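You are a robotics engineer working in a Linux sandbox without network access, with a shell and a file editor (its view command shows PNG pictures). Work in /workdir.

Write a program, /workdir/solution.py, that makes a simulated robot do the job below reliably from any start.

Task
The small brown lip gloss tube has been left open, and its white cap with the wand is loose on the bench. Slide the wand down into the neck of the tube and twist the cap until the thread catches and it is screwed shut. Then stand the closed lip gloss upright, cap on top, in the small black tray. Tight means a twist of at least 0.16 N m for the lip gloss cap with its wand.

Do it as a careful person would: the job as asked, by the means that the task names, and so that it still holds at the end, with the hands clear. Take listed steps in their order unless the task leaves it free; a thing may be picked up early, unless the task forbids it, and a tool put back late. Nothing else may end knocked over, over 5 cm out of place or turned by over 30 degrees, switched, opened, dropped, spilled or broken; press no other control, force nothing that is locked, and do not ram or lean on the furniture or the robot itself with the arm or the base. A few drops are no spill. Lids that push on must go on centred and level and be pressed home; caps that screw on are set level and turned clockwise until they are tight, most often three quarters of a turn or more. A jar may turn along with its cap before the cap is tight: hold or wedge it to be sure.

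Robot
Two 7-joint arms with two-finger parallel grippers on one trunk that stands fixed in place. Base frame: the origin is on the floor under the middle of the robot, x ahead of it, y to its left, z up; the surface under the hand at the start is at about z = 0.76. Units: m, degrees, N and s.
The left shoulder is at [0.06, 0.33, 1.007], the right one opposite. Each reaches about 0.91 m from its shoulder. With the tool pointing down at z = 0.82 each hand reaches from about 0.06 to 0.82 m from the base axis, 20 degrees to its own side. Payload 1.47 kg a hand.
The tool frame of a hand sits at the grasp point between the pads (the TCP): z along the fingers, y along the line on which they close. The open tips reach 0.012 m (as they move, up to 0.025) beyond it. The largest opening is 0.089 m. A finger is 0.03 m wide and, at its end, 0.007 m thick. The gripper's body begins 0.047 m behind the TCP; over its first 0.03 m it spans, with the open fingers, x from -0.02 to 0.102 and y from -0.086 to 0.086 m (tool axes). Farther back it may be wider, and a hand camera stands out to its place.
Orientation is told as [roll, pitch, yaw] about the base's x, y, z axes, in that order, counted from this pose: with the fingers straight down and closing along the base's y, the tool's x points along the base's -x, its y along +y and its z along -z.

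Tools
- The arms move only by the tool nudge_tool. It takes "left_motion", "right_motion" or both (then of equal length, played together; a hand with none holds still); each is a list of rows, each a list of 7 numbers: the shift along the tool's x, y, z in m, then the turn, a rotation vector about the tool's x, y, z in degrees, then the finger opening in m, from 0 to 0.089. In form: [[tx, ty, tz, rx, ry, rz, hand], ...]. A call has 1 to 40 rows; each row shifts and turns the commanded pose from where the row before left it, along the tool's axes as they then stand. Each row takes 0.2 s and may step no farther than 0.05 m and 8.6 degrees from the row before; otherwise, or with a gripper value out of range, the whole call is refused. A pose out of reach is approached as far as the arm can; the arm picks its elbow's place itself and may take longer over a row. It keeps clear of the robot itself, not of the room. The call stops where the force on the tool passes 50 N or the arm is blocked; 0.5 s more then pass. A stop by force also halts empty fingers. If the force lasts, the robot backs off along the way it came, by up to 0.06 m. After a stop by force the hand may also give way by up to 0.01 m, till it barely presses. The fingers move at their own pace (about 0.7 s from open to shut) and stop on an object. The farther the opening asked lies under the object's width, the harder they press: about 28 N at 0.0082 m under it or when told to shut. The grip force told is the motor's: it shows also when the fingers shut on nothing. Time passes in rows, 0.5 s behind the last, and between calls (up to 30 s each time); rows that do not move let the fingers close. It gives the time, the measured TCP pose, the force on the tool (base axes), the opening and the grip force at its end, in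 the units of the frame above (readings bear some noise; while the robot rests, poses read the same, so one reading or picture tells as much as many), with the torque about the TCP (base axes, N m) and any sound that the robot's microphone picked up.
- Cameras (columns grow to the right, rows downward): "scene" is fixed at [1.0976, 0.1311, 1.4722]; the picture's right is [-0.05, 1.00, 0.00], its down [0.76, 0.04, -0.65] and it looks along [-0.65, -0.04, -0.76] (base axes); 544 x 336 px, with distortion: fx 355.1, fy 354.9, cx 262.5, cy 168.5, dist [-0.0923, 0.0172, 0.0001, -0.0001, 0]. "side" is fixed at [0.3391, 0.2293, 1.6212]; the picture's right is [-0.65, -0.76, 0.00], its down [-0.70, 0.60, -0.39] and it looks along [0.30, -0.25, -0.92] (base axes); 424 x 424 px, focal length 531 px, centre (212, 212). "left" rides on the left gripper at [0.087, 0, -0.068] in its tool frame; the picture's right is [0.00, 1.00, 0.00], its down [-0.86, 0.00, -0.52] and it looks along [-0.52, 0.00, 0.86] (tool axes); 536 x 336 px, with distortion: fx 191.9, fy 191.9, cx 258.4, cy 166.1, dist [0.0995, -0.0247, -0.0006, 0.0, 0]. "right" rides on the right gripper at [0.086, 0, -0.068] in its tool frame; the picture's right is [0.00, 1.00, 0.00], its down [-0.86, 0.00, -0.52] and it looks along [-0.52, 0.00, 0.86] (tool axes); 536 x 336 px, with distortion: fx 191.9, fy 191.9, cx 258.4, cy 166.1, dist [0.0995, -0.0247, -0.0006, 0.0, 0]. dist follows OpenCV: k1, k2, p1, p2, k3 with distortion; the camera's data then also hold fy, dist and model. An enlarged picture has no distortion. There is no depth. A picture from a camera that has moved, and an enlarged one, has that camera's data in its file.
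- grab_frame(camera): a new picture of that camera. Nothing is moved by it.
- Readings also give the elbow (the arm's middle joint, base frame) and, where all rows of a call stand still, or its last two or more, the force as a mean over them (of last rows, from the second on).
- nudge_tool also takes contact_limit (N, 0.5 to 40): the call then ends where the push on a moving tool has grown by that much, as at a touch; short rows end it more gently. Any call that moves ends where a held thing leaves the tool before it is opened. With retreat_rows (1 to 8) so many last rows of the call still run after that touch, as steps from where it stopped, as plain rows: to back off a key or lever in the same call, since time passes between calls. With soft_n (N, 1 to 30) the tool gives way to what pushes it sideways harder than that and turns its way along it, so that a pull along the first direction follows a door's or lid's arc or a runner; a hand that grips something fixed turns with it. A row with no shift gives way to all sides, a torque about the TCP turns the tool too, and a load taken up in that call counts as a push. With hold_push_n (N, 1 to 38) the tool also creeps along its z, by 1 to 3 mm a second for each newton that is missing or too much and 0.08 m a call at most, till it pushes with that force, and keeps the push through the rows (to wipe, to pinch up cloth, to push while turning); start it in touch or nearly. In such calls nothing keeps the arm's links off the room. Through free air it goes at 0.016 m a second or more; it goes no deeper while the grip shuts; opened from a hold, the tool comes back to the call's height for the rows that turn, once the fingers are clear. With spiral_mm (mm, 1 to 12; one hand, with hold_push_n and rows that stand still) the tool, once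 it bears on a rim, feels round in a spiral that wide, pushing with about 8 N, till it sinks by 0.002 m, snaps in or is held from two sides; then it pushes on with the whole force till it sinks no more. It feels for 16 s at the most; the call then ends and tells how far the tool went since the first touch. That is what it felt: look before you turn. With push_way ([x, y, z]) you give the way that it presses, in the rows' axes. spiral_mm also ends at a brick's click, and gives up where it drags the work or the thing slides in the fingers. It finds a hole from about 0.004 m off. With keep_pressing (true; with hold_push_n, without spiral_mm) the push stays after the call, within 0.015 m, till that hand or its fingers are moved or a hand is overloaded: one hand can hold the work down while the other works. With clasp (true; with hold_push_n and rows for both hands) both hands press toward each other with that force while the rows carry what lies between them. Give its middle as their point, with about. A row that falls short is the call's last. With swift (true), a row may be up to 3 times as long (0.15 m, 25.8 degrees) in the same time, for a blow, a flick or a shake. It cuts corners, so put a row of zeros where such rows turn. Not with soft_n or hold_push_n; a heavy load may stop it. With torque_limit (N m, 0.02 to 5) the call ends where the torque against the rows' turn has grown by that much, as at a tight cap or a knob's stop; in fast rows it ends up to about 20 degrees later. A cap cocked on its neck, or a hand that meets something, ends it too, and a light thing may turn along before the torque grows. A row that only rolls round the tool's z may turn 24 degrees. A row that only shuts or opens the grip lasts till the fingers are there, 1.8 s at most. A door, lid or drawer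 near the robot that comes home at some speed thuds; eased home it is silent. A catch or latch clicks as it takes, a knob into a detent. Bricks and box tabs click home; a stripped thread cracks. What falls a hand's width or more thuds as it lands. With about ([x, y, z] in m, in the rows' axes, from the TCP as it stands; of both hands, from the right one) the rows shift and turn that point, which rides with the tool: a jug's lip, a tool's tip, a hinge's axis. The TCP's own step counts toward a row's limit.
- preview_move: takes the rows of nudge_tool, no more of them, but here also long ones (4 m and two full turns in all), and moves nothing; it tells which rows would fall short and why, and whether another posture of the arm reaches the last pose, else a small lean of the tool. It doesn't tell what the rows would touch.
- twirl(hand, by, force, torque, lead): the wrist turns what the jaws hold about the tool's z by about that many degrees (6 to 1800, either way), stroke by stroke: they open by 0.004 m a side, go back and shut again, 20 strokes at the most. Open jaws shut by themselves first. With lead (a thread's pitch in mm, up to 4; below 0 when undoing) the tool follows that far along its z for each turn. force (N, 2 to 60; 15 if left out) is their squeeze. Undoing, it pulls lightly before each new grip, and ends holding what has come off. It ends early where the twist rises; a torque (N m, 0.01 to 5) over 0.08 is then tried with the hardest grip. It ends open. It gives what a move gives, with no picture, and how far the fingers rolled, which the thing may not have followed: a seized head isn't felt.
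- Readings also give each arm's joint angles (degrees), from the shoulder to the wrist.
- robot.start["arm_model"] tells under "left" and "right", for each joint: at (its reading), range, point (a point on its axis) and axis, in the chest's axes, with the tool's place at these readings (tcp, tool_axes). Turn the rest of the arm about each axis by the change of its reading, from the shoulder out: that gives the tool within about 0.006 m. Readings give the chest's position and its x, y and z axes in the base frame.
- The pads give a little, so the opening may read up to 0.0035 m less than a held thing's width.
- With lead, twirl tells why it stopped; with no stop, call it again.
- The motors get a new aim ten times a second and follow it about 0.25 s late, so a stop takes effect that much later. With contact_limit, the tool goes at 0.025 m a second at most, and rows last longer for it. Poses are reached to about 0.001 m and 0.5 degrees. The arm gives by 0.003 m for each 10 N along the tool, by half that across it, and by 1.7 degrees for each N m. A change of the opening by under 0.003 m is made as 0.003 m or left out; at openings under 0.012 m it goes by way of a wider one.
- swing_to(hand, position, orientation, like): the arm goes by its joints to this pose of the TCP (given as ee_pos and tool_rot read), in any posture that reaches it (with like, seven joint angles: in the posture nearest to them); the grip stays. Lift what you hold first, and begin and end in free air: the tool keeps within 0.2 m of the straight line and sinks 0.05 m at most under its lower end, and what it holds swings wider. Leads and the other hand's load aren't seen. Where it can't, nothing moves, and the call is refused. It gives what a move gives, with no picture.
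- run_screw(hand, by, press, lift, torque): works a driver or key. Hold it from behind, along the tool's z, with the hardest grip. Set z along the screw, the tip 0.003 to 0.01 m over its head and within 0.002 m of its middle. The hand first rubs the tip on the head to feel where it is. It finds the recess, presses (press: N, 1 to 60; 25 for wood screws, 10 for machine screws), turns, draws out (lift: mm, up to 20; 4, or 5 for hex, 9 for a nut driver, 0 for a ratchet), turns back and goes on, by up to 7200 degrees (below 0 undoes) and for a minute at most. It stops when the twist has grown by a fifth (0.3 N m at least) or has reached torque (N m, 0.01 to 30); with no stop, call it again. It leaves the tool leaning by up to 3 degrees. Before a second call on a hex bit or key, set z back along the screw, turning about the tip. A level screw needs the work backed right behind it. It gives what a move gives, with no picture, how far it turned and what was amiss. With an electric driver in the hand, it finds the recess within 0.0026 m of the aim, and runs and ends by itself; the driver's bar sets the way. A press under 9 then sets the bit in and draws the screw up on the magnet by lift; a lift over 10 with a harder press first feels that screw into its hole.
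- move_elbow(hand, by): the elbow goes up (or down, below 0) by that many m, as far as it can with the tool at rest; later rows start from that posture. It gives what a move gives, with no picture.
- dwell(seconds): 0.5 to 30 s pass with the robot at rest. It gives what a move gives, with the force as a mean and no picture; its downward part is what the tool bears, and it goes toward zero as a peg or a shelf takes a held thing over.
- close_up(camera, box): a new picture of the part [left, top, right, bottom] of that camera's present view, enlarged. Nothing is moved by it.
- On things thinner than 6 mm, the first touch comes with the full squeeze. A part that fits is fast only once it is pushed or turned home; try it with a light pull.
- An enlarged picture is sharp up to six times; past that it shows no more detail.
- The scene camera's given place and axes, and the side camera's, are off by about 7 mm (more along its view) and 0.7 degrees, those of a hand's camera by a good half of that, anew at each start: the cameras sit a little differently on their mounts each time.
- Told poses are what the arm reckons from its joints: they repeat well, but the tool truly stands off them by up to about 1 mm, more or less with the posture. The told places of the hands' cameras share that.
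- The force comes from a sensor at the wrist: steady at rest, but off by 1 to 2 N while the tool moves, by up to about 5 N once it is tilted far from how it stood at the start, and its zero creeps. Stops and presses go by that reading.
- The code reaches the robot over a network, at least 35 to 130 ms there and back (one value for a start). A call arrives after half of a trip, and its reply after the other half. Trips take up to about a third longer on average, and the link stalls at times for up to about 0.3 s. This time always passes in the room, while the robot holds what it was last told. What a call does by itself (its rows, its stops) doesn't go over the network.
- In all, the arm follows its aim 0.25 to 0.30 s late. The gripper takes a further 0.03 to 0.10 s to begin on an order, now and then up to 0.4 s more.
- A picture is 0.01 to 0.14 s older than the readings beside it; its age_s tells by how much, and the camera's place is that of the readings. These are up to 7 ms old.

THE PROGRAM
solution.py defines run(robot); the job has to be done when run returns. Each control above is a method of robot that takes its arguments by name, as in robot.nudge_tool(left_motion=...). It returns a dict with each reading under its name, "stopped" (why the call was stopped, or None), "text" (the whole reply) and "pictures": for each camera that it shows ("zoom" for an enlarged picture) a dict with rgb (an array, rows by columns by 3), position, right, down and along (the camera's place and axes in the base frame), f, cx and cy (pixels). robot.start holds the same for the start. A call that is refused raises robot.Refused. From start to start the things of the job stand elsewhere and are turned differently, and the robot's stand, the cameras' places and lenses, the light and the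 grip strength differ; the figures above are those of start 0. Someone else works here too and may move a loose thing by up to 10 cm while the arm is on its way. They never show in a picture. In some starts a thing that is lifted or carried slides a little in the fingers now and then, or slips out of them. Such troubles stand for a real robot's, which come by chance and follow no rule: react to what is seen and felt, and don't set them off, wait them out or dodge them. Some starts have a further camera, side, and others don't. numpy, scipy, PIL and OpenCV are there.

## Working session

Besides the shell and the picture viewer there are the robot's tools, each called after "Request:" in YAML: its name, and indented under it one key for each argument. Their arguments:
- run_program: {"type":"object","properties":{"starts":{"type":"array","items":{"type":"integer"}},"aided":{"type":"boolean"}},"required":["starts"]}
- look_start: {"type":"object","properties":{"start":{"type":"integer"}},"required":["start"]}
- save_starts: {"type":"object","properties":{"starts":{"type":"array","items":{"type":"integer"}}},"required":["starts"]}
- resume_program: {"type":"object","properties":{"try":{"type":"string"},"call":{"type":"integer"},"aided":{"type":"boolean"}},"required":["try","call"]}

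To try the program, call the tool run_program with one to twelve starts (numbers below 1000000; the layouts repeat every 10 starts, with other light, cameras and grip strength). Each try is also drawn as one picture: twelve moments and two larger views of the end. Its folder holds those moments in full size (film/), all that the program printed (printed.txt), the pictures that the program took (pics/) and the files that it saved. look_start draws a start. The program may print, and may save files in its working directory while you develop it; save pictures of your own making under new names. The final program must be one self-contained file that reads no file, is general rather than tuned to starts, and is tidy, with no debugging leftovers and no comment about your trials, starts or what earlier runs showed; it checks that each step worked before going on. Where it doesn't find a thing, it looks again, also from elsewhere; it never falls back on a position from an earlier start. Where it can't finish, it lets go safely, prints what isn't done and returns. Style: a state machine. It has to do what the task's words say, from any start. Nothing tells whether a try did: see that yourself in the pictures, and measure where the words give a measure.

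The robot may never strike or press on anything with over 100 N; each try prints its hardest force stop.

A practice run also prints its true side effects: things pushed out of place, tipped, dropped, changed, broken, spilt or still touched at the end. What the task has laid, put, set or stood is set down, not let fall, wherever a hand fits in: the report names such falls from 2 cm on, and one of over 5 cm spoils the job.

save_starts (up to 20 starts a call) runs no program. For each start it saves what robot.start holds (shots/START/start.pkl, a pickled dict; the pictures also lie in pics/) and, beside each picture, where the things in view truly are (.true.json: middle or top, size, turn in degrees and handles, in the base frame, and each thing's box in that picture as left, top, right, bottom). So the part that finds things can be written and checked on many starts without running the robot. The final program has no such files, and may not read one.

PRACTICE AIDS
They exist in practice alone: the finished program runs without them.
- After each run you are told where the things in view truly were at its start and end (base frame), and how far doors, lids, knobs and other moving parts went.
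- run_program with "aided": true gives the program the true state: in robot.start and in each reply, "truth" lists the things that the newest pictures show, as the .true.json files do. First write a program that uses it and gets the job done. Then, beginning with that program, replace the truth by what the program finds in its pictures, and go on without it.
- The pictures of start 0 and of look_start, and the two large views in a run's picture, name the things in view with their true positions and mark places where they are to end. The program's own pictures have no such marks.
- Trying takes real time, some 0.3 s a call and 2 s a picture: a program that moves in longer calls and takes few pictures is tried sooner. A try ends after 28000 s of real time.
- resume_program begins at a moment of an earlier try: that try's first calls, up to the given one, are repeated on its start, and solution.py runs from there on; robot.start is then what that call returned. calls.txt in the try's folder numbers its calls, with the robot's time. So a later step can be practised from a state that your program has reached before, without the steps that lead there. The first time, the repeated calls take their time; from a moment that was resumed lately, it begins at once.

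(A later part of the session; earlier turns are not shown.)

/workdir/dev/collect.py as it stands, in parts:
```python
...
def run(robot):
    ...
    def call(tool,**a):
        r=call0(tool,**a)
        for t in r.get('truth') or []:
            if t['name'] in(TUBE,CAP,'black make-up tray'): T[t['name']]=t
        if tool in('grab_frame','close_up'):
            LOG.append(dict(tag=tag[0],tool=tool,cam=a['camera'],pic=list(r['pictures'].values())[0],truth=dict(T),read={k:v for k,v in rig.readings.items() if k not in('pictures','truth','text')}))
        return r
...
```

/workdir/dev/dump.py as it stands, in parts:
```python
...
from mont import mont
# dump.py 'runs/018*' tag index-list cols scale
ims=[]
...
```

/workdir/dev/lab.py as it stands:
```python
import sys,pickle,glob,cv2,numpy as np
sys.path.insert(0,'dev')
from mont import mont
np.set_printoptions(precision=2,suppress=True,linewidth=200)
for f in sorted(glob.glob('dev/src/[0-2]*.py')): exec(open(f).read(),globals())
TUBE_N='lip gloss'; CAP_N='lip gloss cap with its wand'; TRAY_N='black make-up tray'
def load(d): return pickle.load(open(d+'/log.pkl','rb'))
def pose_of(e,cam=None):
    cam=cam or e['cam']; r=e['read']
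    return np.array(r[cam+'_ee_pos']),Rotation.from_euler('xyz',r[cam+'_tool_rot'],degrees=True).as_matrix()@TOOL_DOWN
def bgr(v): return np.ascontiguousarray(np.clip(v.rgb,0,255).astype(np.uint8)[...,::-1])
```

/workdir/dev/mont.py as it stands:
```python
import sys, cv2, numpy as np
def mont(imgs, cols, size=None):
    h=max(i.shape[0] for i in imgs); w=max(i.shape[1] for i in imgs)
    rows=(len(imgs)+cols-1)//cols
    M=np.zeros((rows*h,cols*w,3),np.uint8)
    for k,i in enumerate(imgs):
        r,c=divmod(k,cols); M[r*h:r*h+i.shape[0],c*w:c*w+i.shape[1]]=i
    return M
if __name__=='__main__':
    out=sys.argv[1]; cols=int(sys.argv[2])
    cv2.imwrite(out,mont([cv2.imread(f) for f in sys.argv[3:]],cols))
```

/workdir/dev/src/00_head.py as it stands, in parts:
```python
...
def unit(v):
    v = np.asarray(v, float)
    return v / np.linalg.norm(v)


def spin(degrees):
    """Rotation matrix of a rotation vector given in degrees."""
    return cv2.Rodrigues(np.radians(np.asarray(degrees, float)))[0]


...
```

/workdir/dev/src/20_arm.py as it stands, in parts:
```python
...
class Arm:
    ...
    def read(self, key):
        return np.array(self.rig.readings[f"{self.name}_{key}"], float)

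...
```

View /workdir/dev/m.png

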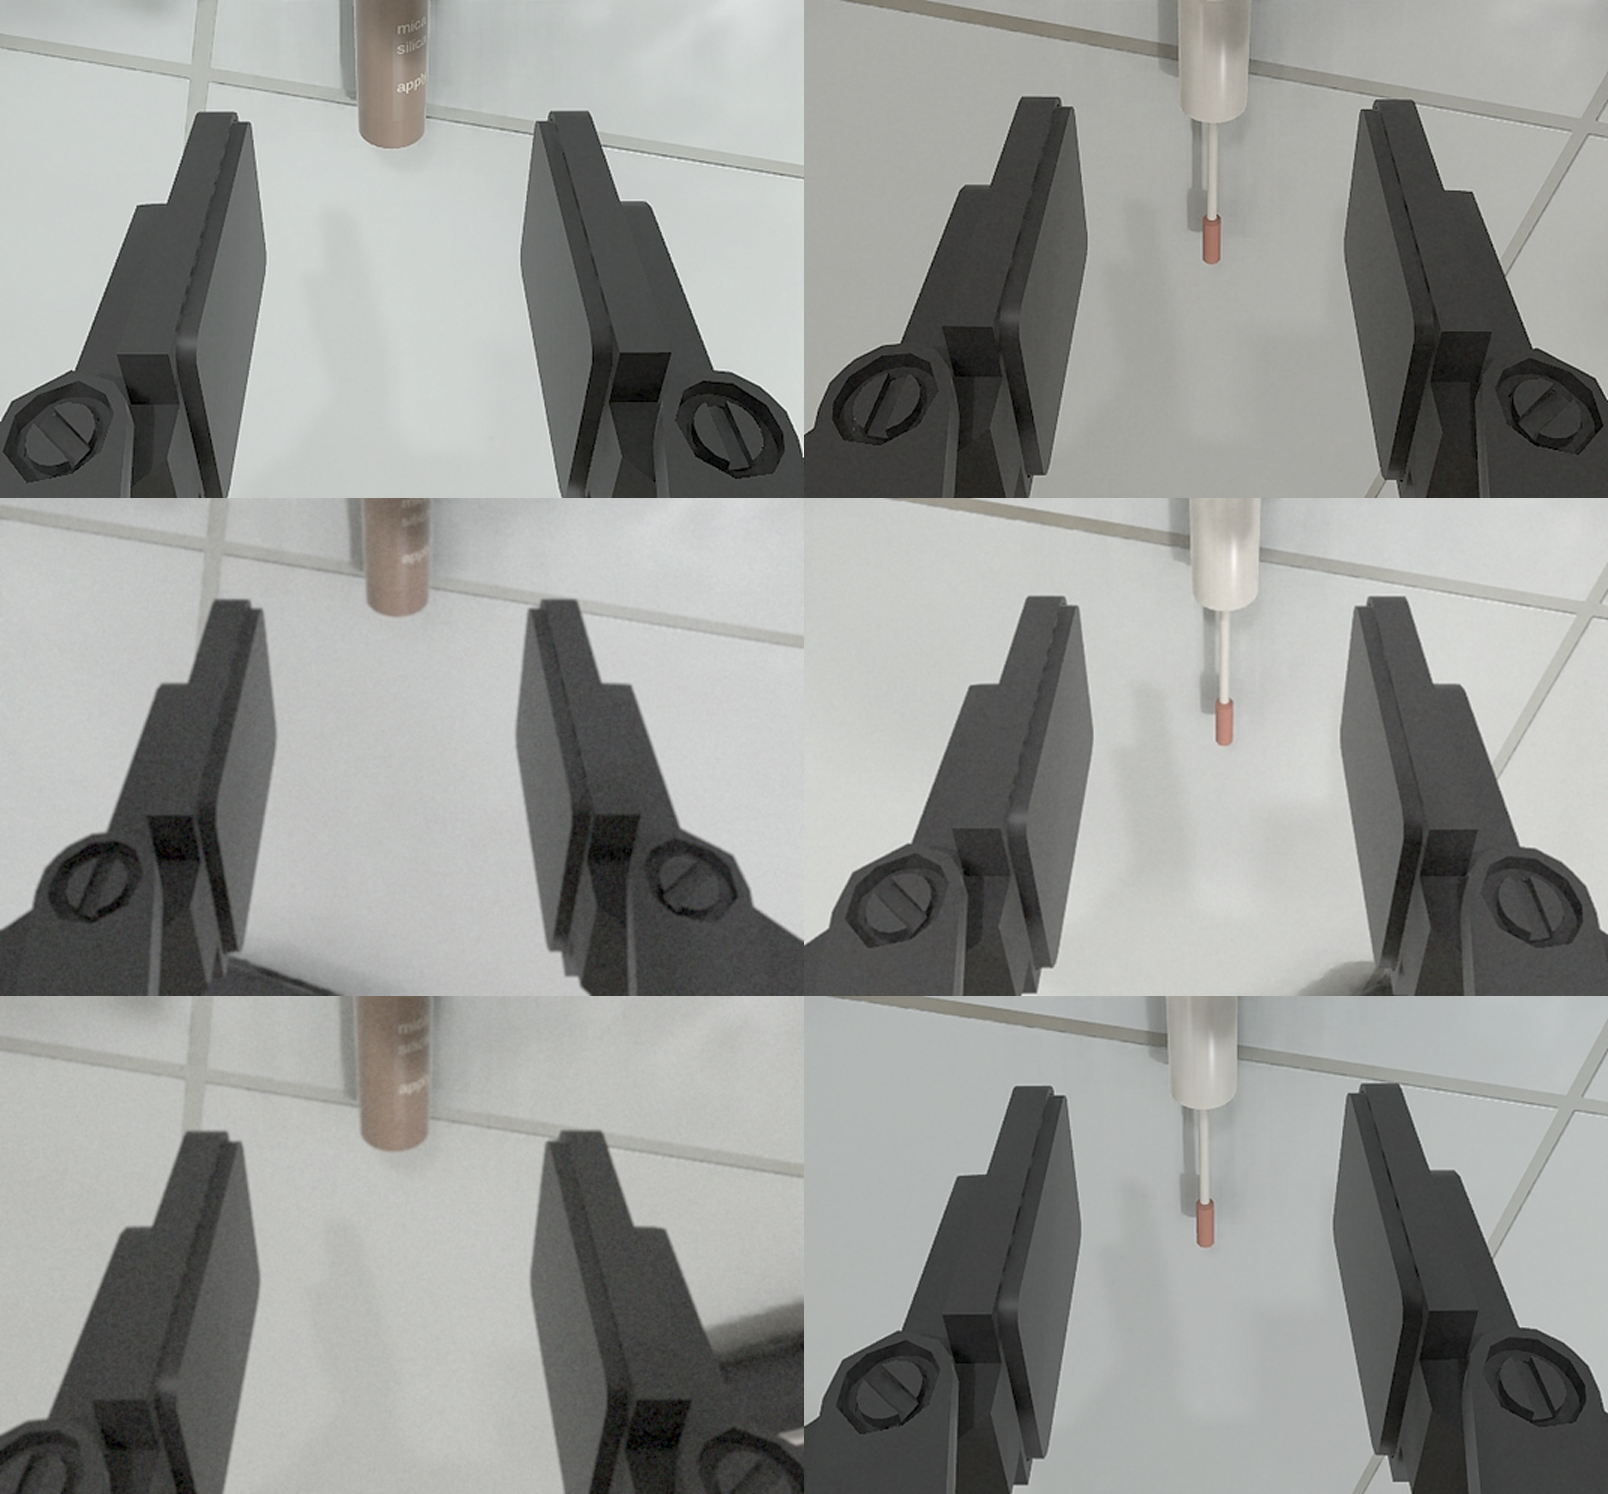

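```bash
cd /workdir && cat > dev/src/10_view.py <<'EOF'
# ------------------------------------------------------------------ vision

def sample(image, pixels):
    """The image at these (column, row) places; NaN outside it."""
    flat = np.asarray(pixels, np.float32).reshape(-1, pixels.shape[-2], 2)
    values = cv2.remap(image, flat, None, cv2.INTER_LINEAR, borderValue=(np.nan,) * 4)
    return values.reshape(pixels.shape[:-1] + image.shape[2:])


class View:
    """A picture, where its camera stood, and two measures that ignore the light's strength."""

    def __init__(self, picture, shift):
        self.rgb = np.asarray(picture["rgb"], np.float32)
        self.origin = np.asarray(picture["position"], float) + shift
        self.axes = np.array([picture["right"], picture["down"], picture["along"]], float)
        self.focal = np.array([picture["f"], picture.get("fy", picture["f"])], float)
        self.centre = np.array([picture["cx"], picture["cy"]], float)
        self.dist = np.asarray(picture.get("dist", np.zeros(5)), float)
        logs = np.log(cv2.GaussianBlur(self.rgb, (0, 0), 1.0) + 12.0)
        self.warmth = logs[..., 0] - (logs[..., 1] + logs[..., 2]) / 2
        self.darkness = -logs.mean(axis=2)

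    def depth(self, points):
        return (np.asarray(points) - self.origin) @ self.axes[2]

    def scale(self, point):
        """Pixels to the metre at this point."""
        return self.focal[0] / max(self.depth(point), 0.01)

    def project(self, points):
        local = (np.asarray(points) - self.origin) @ self.axes.T
        depth = np.maximum(local[..., 2], 1e-3)
        x, y = local[..., 0] / depth, local[..., 1] / depth
        k1, k2, p1, p2, k3 = self.dist
        r2 = np.minimum(x * x + y * y, 2.5)
        gain = 1 + r2 * (k1 + r2 * (k2 + r2 * k3))
        bent = [x * gain + 2 * p1 * x * y + p2 * (r2 + 2 * x * x), y * gain + 2 * p2 * x * y + p1 * (r2 + 2 * y * y)]
        return np.stack(bent, axis=-1) * self.focal + self.centre


EOF
cat > /tmp/a.py <<'EOF'
exec(open('dev/lab.py').read())
# measure finger geometry: joint fit over all pictures, shifts zero-mean
data=[]
for d in sorted(glob.glob('runs/018*'))+['runs/017_start1']:
    log=load(d); seen=set()
    for e in log:
        if e['tag']=='f40' and e['cam'] not in seen and 'run' in d:
            seen.add(e['cam']); data.append((d,View(e['pic'],np.zeros(3)),pose_of(e),e['read'][e['cam']+'_width']))
names='t2 t1 t0 zs zt zp xp'.split()
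g0=np.array([12.5,7,2,3,22,21.5,14.5])
def segs(g):
    t2,t1,t0,zs,zt,zp,xp=g
    return np.array([[[15,t2,-12],[15,t2,zs-1.5]],[[15,t2-1,zs],[15,t1+0.7,zs]],[[15,t1,zs+2],[15,t1,zt-2]],[[15,t1-1,zt],[15,t0+1,zt]],[[xp-2,0,zp],[-xp+3,0,zp]],[[-xp,0,zp-4],[-xp,0,-8]]])/1000
def outl(v,pose,w,g,sh):
    S=segs(g); t=np.linspace(0,1,10)[None,:,None]; P=[];N=[]
    for side in(1,-1):
        s=(S+[0,w/2,0])*[1,side,1]
        pts=s[:,:1]*(1-t)+s[:,1:]*t
        px=v.project(pose[0]+(pts-sh)@pose[1].T)
        d=px[:,-1]-px[:,0]; d/=np.linalg.norm(d,axis=1,keepdims=True)
        n=np.stack([-d[:,1],d[:,0]],1)*side
        P.append(px.reshape(-1,2)); N.append(np.repeat(n,10,0))
    return np.vstack(P),np.vstack(N)
def offs(img,px,n,reach):
    st=np.arange(-reach-1,reach+2); pr=sample(img,px[:,None]+n[:,None]*st[None,:,None]); f=np.nan_to_num(pr[:,:-2]-pr[:,2:])
    k=np.clip(f.argmax(1),1,f.shape[1]-2); i=np.arange(len(k)); a,b,c=f[i,k-1],f[i,k],f[i,k+1]
    return k-reach+np.clip(0.5*(a-c)/np.minimum(a-2*b+c,-1e-6),-1,1),b
sh=np.zeros((len(data),3)); g=g0.copy()
for reach in(25,15,8,4,3):
    T=[]
    for (d,v,pose,w),s in zip(data,sh):
        px,n=outl(v,pose,w,g,s); o,b=offs(-v.rgb.mean(2),px,n,reach); T.append((px+n*o[:,None],n,b>8))
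    def res(x):
        g=x[:7]; S=x[7:].reshape(-1,3)/1000; out=[]
        for (d,v,pose,w),s,(t,n,ok) in zip(data,S,T):
            px,_=outl(v,pose,w,g,s); out.append(((px-t)*n).sum(1)*ok)
        return np.r_[np.concatenate(out),S.mean(0)*1000*3]
    r=least_squares(res,np.r_[g,sh.ravel()*1000],loss='soft_l1',f_scale=max(0.5,reach/8)); g=r.x[:7]; sh=r.x[7:].reshape(-1,3)/1000
    print(reach,dict(zip(names,g.round(2))),np.std(r.fun))
print(sh*1000, sh.mean(0)*1000, sh.std(0)*1000)
F=r.fun[:-3].reshape(len(data),2,6,10); print(F.mean((0,3))); print(F.std((1,2,3)))
ims=[]
for (d,v,pose,w),s in list(zip(data,sh))[:6]:
    im=bgr(v); px,n=outl(v,pose,w,g,s)
    for p,q in zip(px,n): cv2.line(im,tuple(p.round().astype(int)),tuple((p+q*4).round().astype(int)),(0,0,255))
    ims.append(im)
cv2.imwrite('dev/m.png',mont(ims,3))
EOF
time python3 /tmp/a.py; python3 -c "
import pickle;s=pickle.load(open('shots/0/start.pkl','rb'));print(s['arm_model']['right']['range'])"
```

```text
25 {'t2': np.float64(12.01), 't1': np.float64(8.37), 't0': np.float64(2358.39), 'zs': np.float64(4.08), 'zt': np.float64(22.22), 'zp': np.float64(18.59), 'xp': np.float64(11.6)} 6.3143966945263195
15 {'t2': np.float64(12.42), 't1': np.float64(8.69), 't0': np.float64(2326.78), 'zs': np.float64(7.46), 'zt': np.float64(26.95), 'zp': np.float64(20.95), 'xp': np.float64(10.82)} 0.8160569057652308
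8 {'t2': np.float64(12.75), 't1': np.float64(8.97), 't0': np.float64(-9309.71), 'zs': np.float64(8.24), 'zt': np.float64(28.02), 'zp': np.float64(20.98), 'xp': np.float64(10.11)} 0.7534727072344433
4 {'t2': np.float64(12.96), 't1': np.float64(9.15), 't0': np.float64(-9316.51), 'zs': np.float64(8.72), 'zt': np.float64(27.44), 'zp': np.float64(20.96), 'xp': np.float64(9.63)} 0.757761442673952
3 {'t2': np.float64(12.85), 't1': np.float64(9.06), 't0': np.float64(-37266.47), 'zs': np.float64(8.45), 'zt': np.float64(26.84), 'zp': np.float64(20.95), 'xp': np.float64(9.88)} 0.7094670449903581
[[ -0.2    0.9    1.8 ]
 [  7.61   1.03  -1.42]
 [  3.75   0.56   0.95]
 [  3.    -1.13  -1.03]
 [ -1.34  -0.65   2.91]
 [  1.99   2.94  -1.49]
 [ 14.8    1.49 -10.48]
 [  8.03   0.42   3.66]
 [  8.47   1.02  -7.17]
 [  4.2   -0.72  -2.78]
 [  7.38   1.77  -1.64]
 [  2.23   0.93   6.78]
 [  3.5   -0.27  -2.97]
 [  2.18   2.81   5.2 ]
 [  7.67   4.04   2.09]
 [  2.22   3.69   5.05]
 [  5.62  -2.08   0.52]] [ 4.77  0.98 -0.  ] [3.79 1.65 4.3 ]
[[-0.25 -0.16  0.25  0.01 -0.13  0.06]
 [ 0.26  0.28 -0.31  0.    0.06 -0.06]]
[0.47 0.23 0.61 1.01 0.66 0.71 0.59 0.54 0.45 0.12 0.51 0.43 0.74 0.66 0.89 0.77 0.56]
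[[-175.0, 175.0], [-116.0, 118.0], [-175.0, 175.0], [-3.0, 181.0], [-175.0, 175.0], [-95.0, 178.0], [-175.0, 175.0]]
real	0m11.346s
user	0m16.023s
sys	0m0.172s
```

View /workdir/dev/m.png

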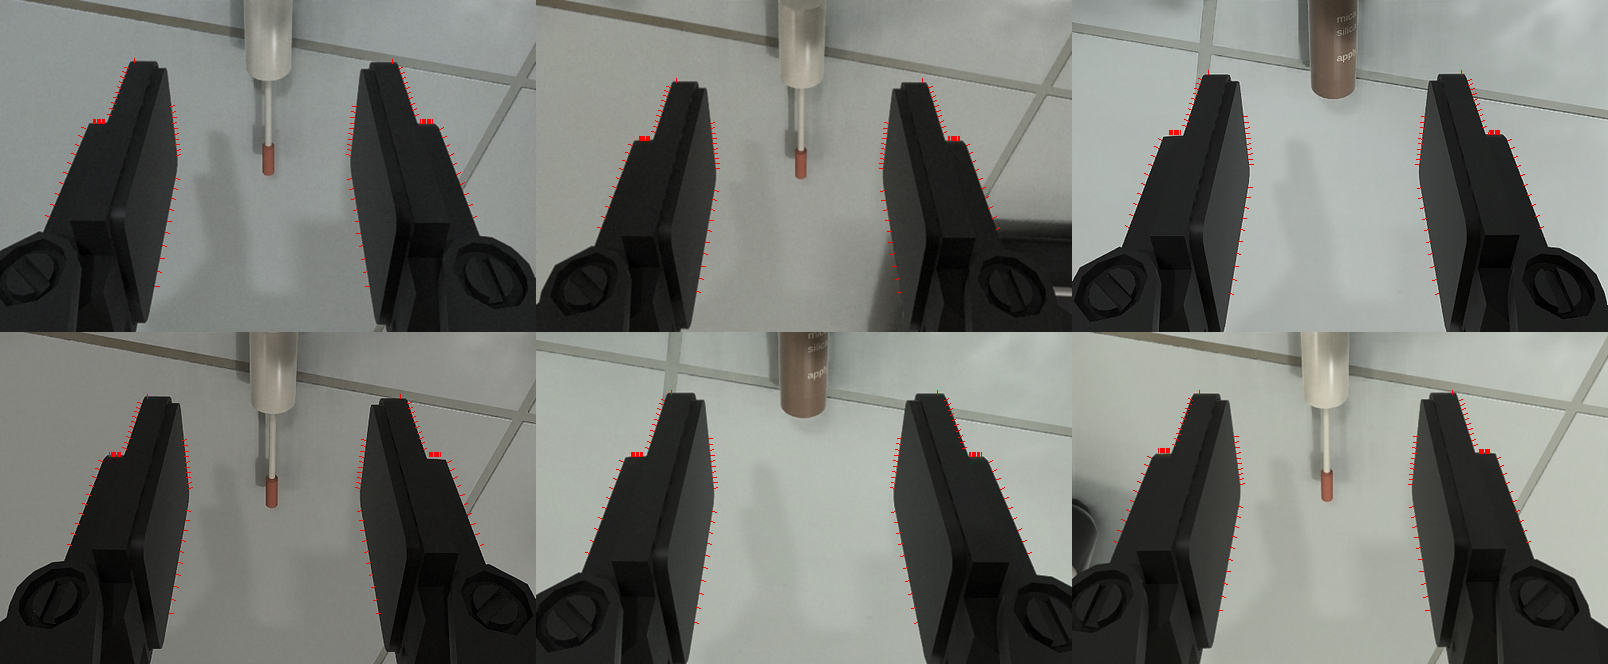

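```bash
cd /workdir && cat > /tmp/a.py <<'EOF'
exec(open('dev/lab.py').read())
ims=[]
def wm(v,lo=-0.1,hi=0.4):
    w=v.warmth-np.median(v.warmth); return cv2.resize(cv2.applyColorMap(np.clip((w-lo)/(hi-lo)*255,0,255).astype(np.uint8),cv2.COLORMAP_TURBO),None,fx=.55,fy=.55,interpolation=cv2.INTER_AREA)
for d in ['runs/018_start24','runs/018_start25','runs/018_start26','runs/018_start27','runs/018_start29','runs/018_start3']:
    log=load(d)
    g=lambda tag,k: [e for e in log if e['tag']==tag][k]
    for e in (g('survey',1),g('survey',3),g('hover_loss',-1),g('hover_wand',-1)): ims.append(wm(View(e['pic'],0)))
    for e in (g('stage2',1),g('stage2',5)): ims.append(wm(View(e['pic'],0),-0.1,0.9))
cv2.imwrite('dev/m.png',mont(ims,6))
EOF
python3 /tmp/a.py
```

```text
(no output)
```

View /workdir/dev/m.png

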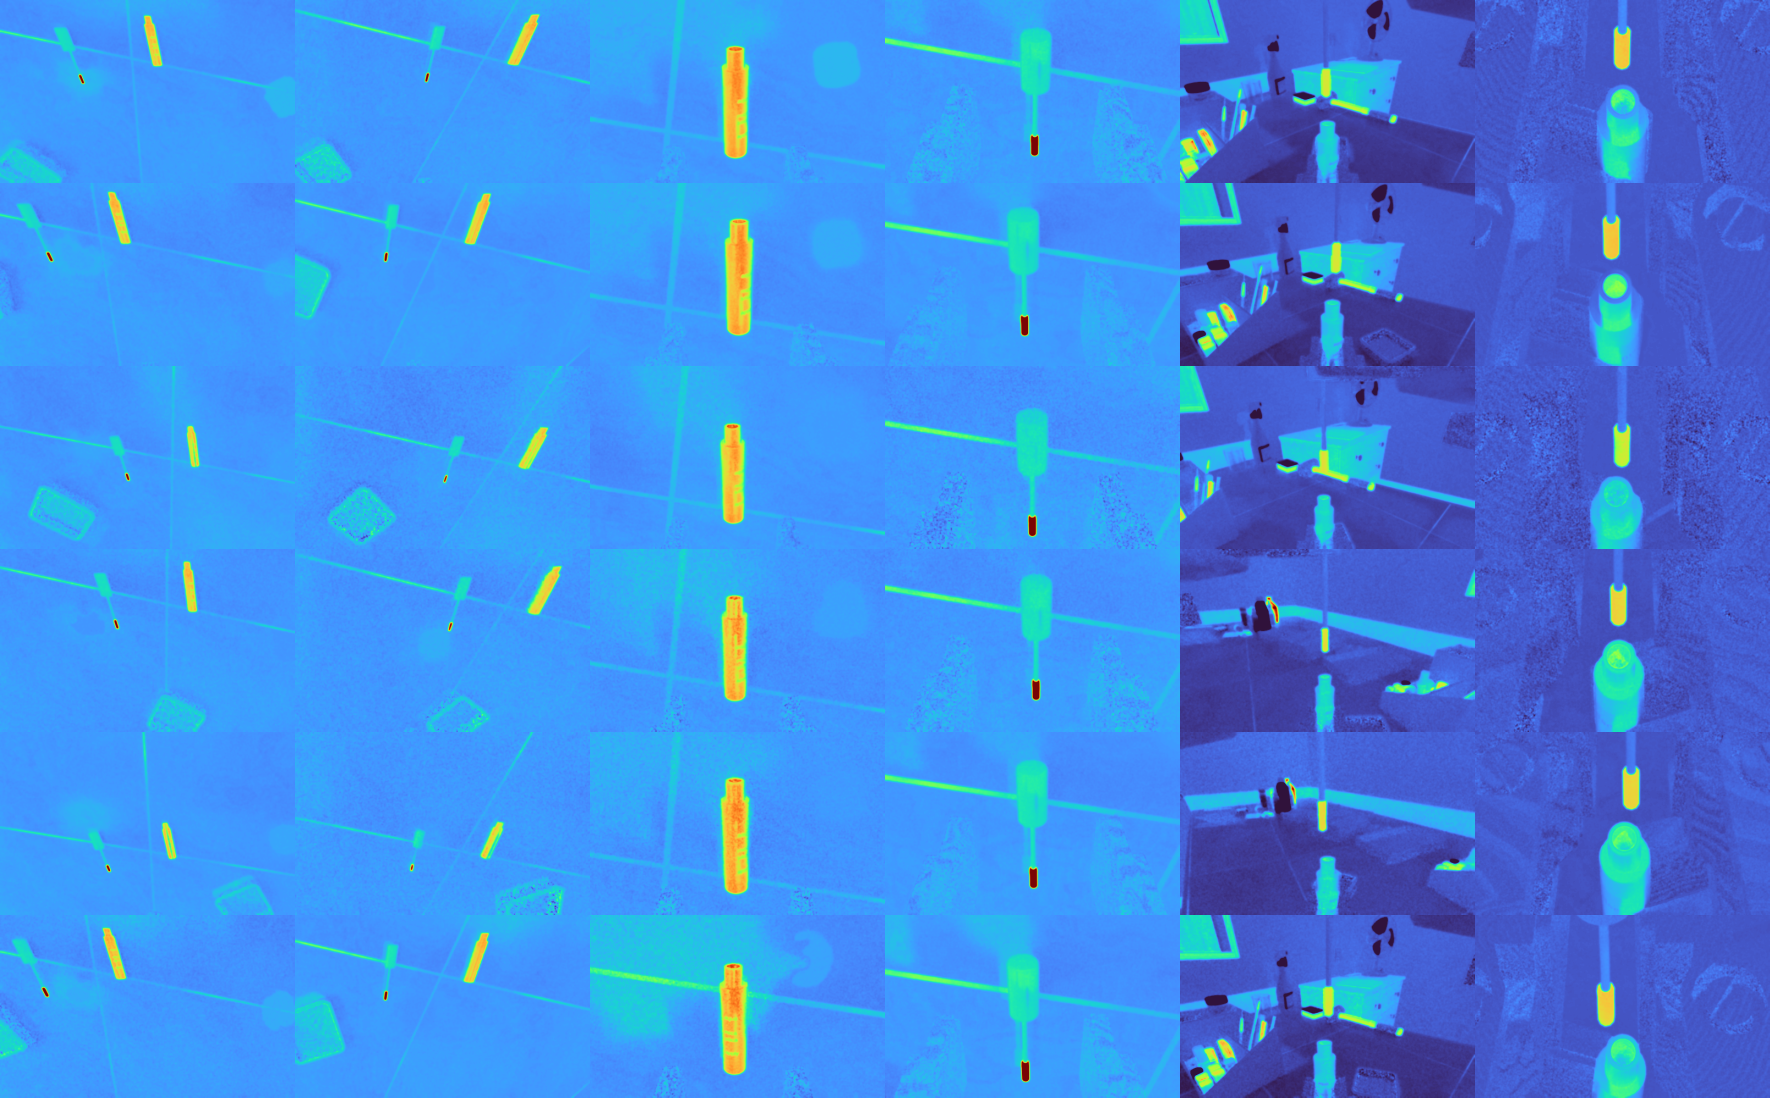

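```bash
cd /workdir && python3 - <<'EOF'
s=open('dev/src/10_view.py').read()
s=s.replace("""        self.warmth = logs[..., 0] - (logs[..., 1] + logs[..., 2]) / 2
        self.darkness = -logs.mean(axis=2)
""","""        self.measures = {"red": logs[..., 0] - logs[..., 1], "warm": logs[..., 0] - logs[..., 2],
                         "dark": -logs.mean(axis=2)}
""").replace("and two measures that ignore the light's strength","and measures of its colours that ignore the light's strength")
open('dev/src/10_view.py','w').write(s)
EOF
cat > /tmp/a.py <<'EOF'
exec(open('dev/lab.py').read())
def rod_outline(view, parts, foot, up):
    eye = view.origin - foot
    across = unit(np.cross(up, eye)); front = np.cross(across, up)
    frame=np.array([across,front,up]); eye=frame@eye
    out=[]
    arc=np.radians(np.linspace(15,165,9))
    for k,(low,high,r) in enumerate(parts):
        h=np.linspace(low,high,12)[1:-1]
        pts=[np.c_[np.full(10,s*r),np.zeros(10),h] for s in(1,-1)]; tan=[np.tile([0,0,1.],(20,1))]
        for hh,away in((high,eye[2]<high),(low,eye[2]>low)):
            s=1 if away else -1
            pts.append(np.c_[r*np.cos(arc),s*r*np.sin(arc),np.full(9,hh)]); tan.append(np.c_[-np.sin(arc),s*np.cos(arc),np.zeros(9)])
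        pts=np.vstack(pts); tan=np.vstack(tan)
        px=view.project(foot+pts@frame); t=view.project(foot+(pts+1e-4*tan)@frame)-px
        n=t[:,::-1]*[1,-1]; n/=np.linalg.norm(n,axis=1,keepdims=True)+1e-12
        n*=np.sign(((px-px.mean(0))*n).sum(1))[:,None]
        seen=np.ones(len(px),bool); d=pts-eye
        for j,(l2,h2,r2) in enumerate(parts):
            if j==k: continue
            ends=np.sort((np.array([[l2-4e-4],[h2+4e-4]])-eye[2])/(d[:,2]+1e-9),axis=0)
            t=np.clip(-(d[:,:2]@eye[:2])/(d[:,:2]**2).sum(1),*ends)
            seen&=np.linalg.norm(eye[:2]+t[:,None]*d[:,:2],axis=1)>r2+4e-4
        out.append((px,n,seen))
    return [np.concatenate(x) for x in zip(*out)]
def offs(img,px,n,reach):
    st=np.arange(-reach-1,reach+2); pr=sample(img,px[:,None]+n[:,None]*st[None,:,None]); f=np.nan_to_num(pr[:,:-2]-pr[:,2:])
    k=np.clip(f.argmax(1),1,f.shape[1]-2); i=np.arange(len(k)); a,b,c=f[i,k-1],f[i,k],f[i,k+1]
    return k-reach+np.clip(0.5*(a-c)/np.minimum(a-2*b+c,-1e-6),-1,1),b
def segs(g):
    t2,t1,zs,zt,zp,xp=g
    return np.array([[[15,t2,-12],[15,t2,zs-1.5]],[[15,t2-1,zs],[15,t1+0.7,zs]],[[15,t1,zs+2],[15,t1,zt-2]],[[15,t1-1,zt],[15,3.2,zt]],[[xp-2,0,zp],[-xp+3,0,zp]],[[-xp,0,zp-4],[-xp,0,-8]]])/1000
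def fing(v,pose,w,g):
    S=segs(g); t=np.linspace(0,1,6)[None,:,None]; P=[];N=[]
    for side in(1,-1):
        s=(S+[0,w/2,0])*[1,side,1]
        pts=s[:,:1]*(1-t)+s[:,1:]*t
        px=v.project(pose[0]+pts@pose[1].T)
        d=px[:,-1]-px[:,0]; d/=np.linalg.norm(d,axis=1,keepdims=True)
        n=np.stack([-d[:,1],d[:,0]],1)*side
        P.append(px.reshape(-1,2)); N.append(np.repeat(n,6,0))
    return np.vstack(P),np.vstack(N),np.ones(72,bool)
# items
cams={}; items=[]
for d in sorted(glob.glob('runs/018*')):
    log=load(d); t0=log[3]['truth'] if False else [e for e in log if e['tag']=='survey'][-1]['truth']
    okc=set()
    for e in log:
        if e['tag']=='fallen' and d.endswith('t3'): pass
        if e['tool']!='close_up' or e['cam']=='scene': continue
        names={'survey':[TUBE_N,CAP_N],'hover_loss':[TUBE_N],'low_loss':[TUBE_N],'hover_wand':[CAP_N],'low_wand':[CAP_N],'f40':['f']}.get(e['tag'],[])
        for n in names:
            if n!='f' and e['truth'].get(n,t0[n])['centre']!=t0[n]['centre']: continue
            items.append(dict(key=(d,e['cam']),v=View(e['pic'],0),pose=pose_of(e),w=e['read'][e['cam']+'_width'],name=n,c=np.array(t0[n]['centre']) if n!='f' else None,tag=e['tag']))
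keys=sorted({i['key'] for i in items if i['name']=='f'}); items=[i for i in items if i['key'] in keys]
for i in items: i['o0'],i['a0']=i['v'].origin.copy(),i['v'].axes.copy()
G=np.array([12.5,7.5,3,22,21.5,14.5, 7,4.6,10,61, 2.2,12,30,7,74,0,0,0])
gn='t2 t1 zs zt zp xp rb rn ln L rt lt lc rc Lw dx dz tilt'.split()
def outl(i,G,c):
    v=i['v']; R=i['pose'][1]; v.origin=i['o0']+R@c[:3]/1000; v.axes=i['a0']@(R@spin(c[3:])@R.T).T
    rb,rn,ln,L,rt,lt,lc,rc,Lw,dx,dz,tilt=G[6:]/1000
    if i['name']=='f': return fing(v,i['pose'],i['w'],G[:6])
    if i['name']==TUBE_N: return rod_outline(v,[(-L/2,L/2-ln,rb),(L/2-ln,L/2,rn)],i['c'],np.array([-1.,0,0]))
    return rod_outline(v,[(-Lw/2,-Lw/2+lt,rt),(-Lw/2+lt,Lw/2-lc,.0015),(Lw/2-lc,Lw/2,rc)],i['c']+[dx,0,dz],unit([-1.,0,tilt]))
C=np.zeros((len(keys),6))
from scipy.sparse import lil_matrix
for it,mm in enumerate((5,3,1.5,0.8,0.5)):
    T=[]
    for i in items:
        px,n,seen=outl(i,G,C[keys.index(i['key'])]); v=i['v']; sc=v.scale(i['c'] if i['c'] is not None else i['pose'][0])/1000
        reach=max(3,int(mm*sc))
        if i['name']=='f': o,b=offs(-v.rgb.mean(2)/100,px,n,reach); ok=b>0.08
        else:
            o,b=offs(v.measures['warm'],px,n,reach); ok=(b>0.012)&seen
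            if i['name']==CAP_N: ok[38:76]=False
            if it<1: ok[:]=False
        T.append((px+n*o[:,None],n,ok/sc))
    def res(x):
        G=x[:len(gn)]; C=x[len(gn):].reshape(-1,6); out=[]
        for i,(t,n,ok) in zip(items,T): out.append(((outl(i,G,C[keys.index(i['key'])])[0]-t)*n).sum(1)*ok/0.15)
        return np.r_[np.concatenate(out),(C/[2.5,2.5,2.5,.2,.2,.2]).ravel(),(G-G0)/(3 if it else 0.01)]
    if it==0: G0=G.copy()
    m=sum(len(t[2]) for t in T); S=lil_matrix((m+C.size+len(G),len(G)+C.size),dtype=int); r0=0
    for i,t in zip(items,T):
        k=keys.index(i['key']); S[r0:r0+len(t[2]),:len(G)]=1; S[r0:r0+len(t[2]),len(G)+6*k:len(G)+6*k+6]=1; r0+=len(t[2])
    for j in range(C.size): S[m+j,len(G)+j]=1
    for j in range(len(G)): S[m+C.size+j,j]=1
    x=np.r_[G,C.ravel()]
    from scipy.optimize._numdiff import approx_derivative
    for _ in range(4):
        f=res(x); J=approx_derivative(res,x,method='2-point',abs_step=1e-3,f0=f,sparsity=S).toarray(); w=np.ones(len(f)); w[:m]=1/(1+(f[:m]/max(1.5,mm*2))**2)
        x=x-np.linalg.solve(J.T@(J*w[:,None]),J.T@(w*f))
    G=x[:len(G)]; C=x[len(G):].reshape(-1,6); f=res(x)
    print(mm,{a:round(float(b),2) for a,b in zip(gn,G)},np.median(np.abs(f[:m][f[:m]!=0]))*.15)
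print(C,C.mean(0),C.std(0))
pickle.dump((keys,C),open('dev/cams.pkl','wb'))
ims=[]
for i in items[:12]:
    im=bgr(i['v']); px,n,seen=outl(i,G,C[keys.index(i['key'])])
    for p,q in zip(px[seen],n[seen]): cv2.line(im,tuple(p.round().astype(int)),tuple((p+q*3).round().astype(int)),(0,0,255))
    ims.append(im)
cv2.imwrite('dev/m.png',mont(ims,3))
EOF
time python3 /tmp/a.py
```

```text
5 {'t2': 12.15, 't1': 7.69, 'zs': 3.09, 'zt': 21.97, 'zp': 21.45, 'xp': 14.46, 'rb': 7.0, 'rn': 4.6, 'ln': 10.0, 'L': 61.0, 'rt': 2.2, 'lt': 12.0, 'lc': 30.0, 'rc': 7.0, 'Lw': 74.0, 'dx': 0.0, 'dz': 0.0, 'tilt': 0.0} 0.3975658782898338
3 {'t2': 11.14, 't1': 7.53, 'zs': 4.58, 'zt': 21.92, 'zp': 21.15, 'xp': 13.91, 'rb': 6.39, 'rn': 4.32, 'ln': 9.16, 'L': 60.31, 'rt': 1.84, 'lt': 10.67, 'lc': 27.73, 'rc': 6.84, 'Lw': 72.15, 'dx': 0.09, 'dz': 0.09, 'tilt': -6.16} 0.24502535853559745
1.5 {'t2': 10.78, 't1': 7.23, 'zs': 4.79, 'zt': 21.86, 'zp': 22.2, 'xp': 14.72, 'rb': 6.33, 'rn': 4.14, 'ln': 8.83, 'L': 60.12, 'rt': 1.82, 'lt': 12.88, 'lc': 27.44, 'rc': 6.82, 'Lw': 72.01, 'dx': 0.28, 'dz': -0.1, 'tilt': -5.2} 0.1934300839131556
0.8 {'t2': 10.7, 't1': 7.16, 'zs': 4.87, 'zt': 21.86, 'zp': 22.48, 'xp': 14.87, 'rb': 6.35, 'rn': 4.1, 'ln': 8.8, 'L': 60.15, 'rt': 1.84, 'lt': 10.03, 'lc': 27.37, 'rc': 6.82, 'Lw': 72.06, 'dx': 0.38, 'dz': -0.24, 'tilt': -3.32} 0.1634213704279542
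0.5 {'t2': 10.71, 't1': 7.16, 'zs': 4.91, 'zt': 21.9, 'zp': 22.55, 'xp': 14.87, 'rb': 6.35, 'rn': 4.09, 'ln': 8.77, 'L': 60.16, 'rt': 1.83, 'lt': 11.74, 'lc': 27.38, 'rc': 6.8, 'Lw': 72.11, 'dx': 0.38, 'dz': -0.29, 'tilt': -2.56} 0.15146357932151214
[[-5.33  1.37  2.92  0.37  0.32 -0.08]
 [ 3.91  1.15 -0.2   0.16 -0.49 -0.25]
 [-1.63  0.31  2.14 -0.29  0.36  0.1 ]
 [-1.95 -0.63  0.49  0.43  0.12 -0.08]
 [-6.92 -1.2   4.52 -0.05  0.23 -0.25]
 [-3.18  2.27  1.56 -0.61 -0.31 -0.06]
 [10.96  2.32 -7.79 -0.17 -0.88  0.37]
 [ 3.57  0.27  6.19 -0.04 -0.54 -0.05]
 [ 0.95 -1.06 -1.    0.01 -0.85  0.08]
 [ 3.77  0.55 -4.8  -0.36 -0.52 -0.01]
 [ 2.69  1.32  0.    0.03 -0.24 -0.26]
 [-1.11  0.48 -0.95 -0.4   0.17  0.66]
 [-3.93  1.4   5.78  0.03  1.31  0.27]
 [-3.35  2.84  6.52 -0.09  0.28 -0.05]
 [ 2.07  3.64  2.8  -0.49  0.39  0.24]] [ 0.03  1.    1.21 -0.1  -0.04  0.04] [4.44 1.35 3.85 0.29 0.56 0.25]
real	0m29.953s
user	0m31.813s
sys	0m0.360s
```

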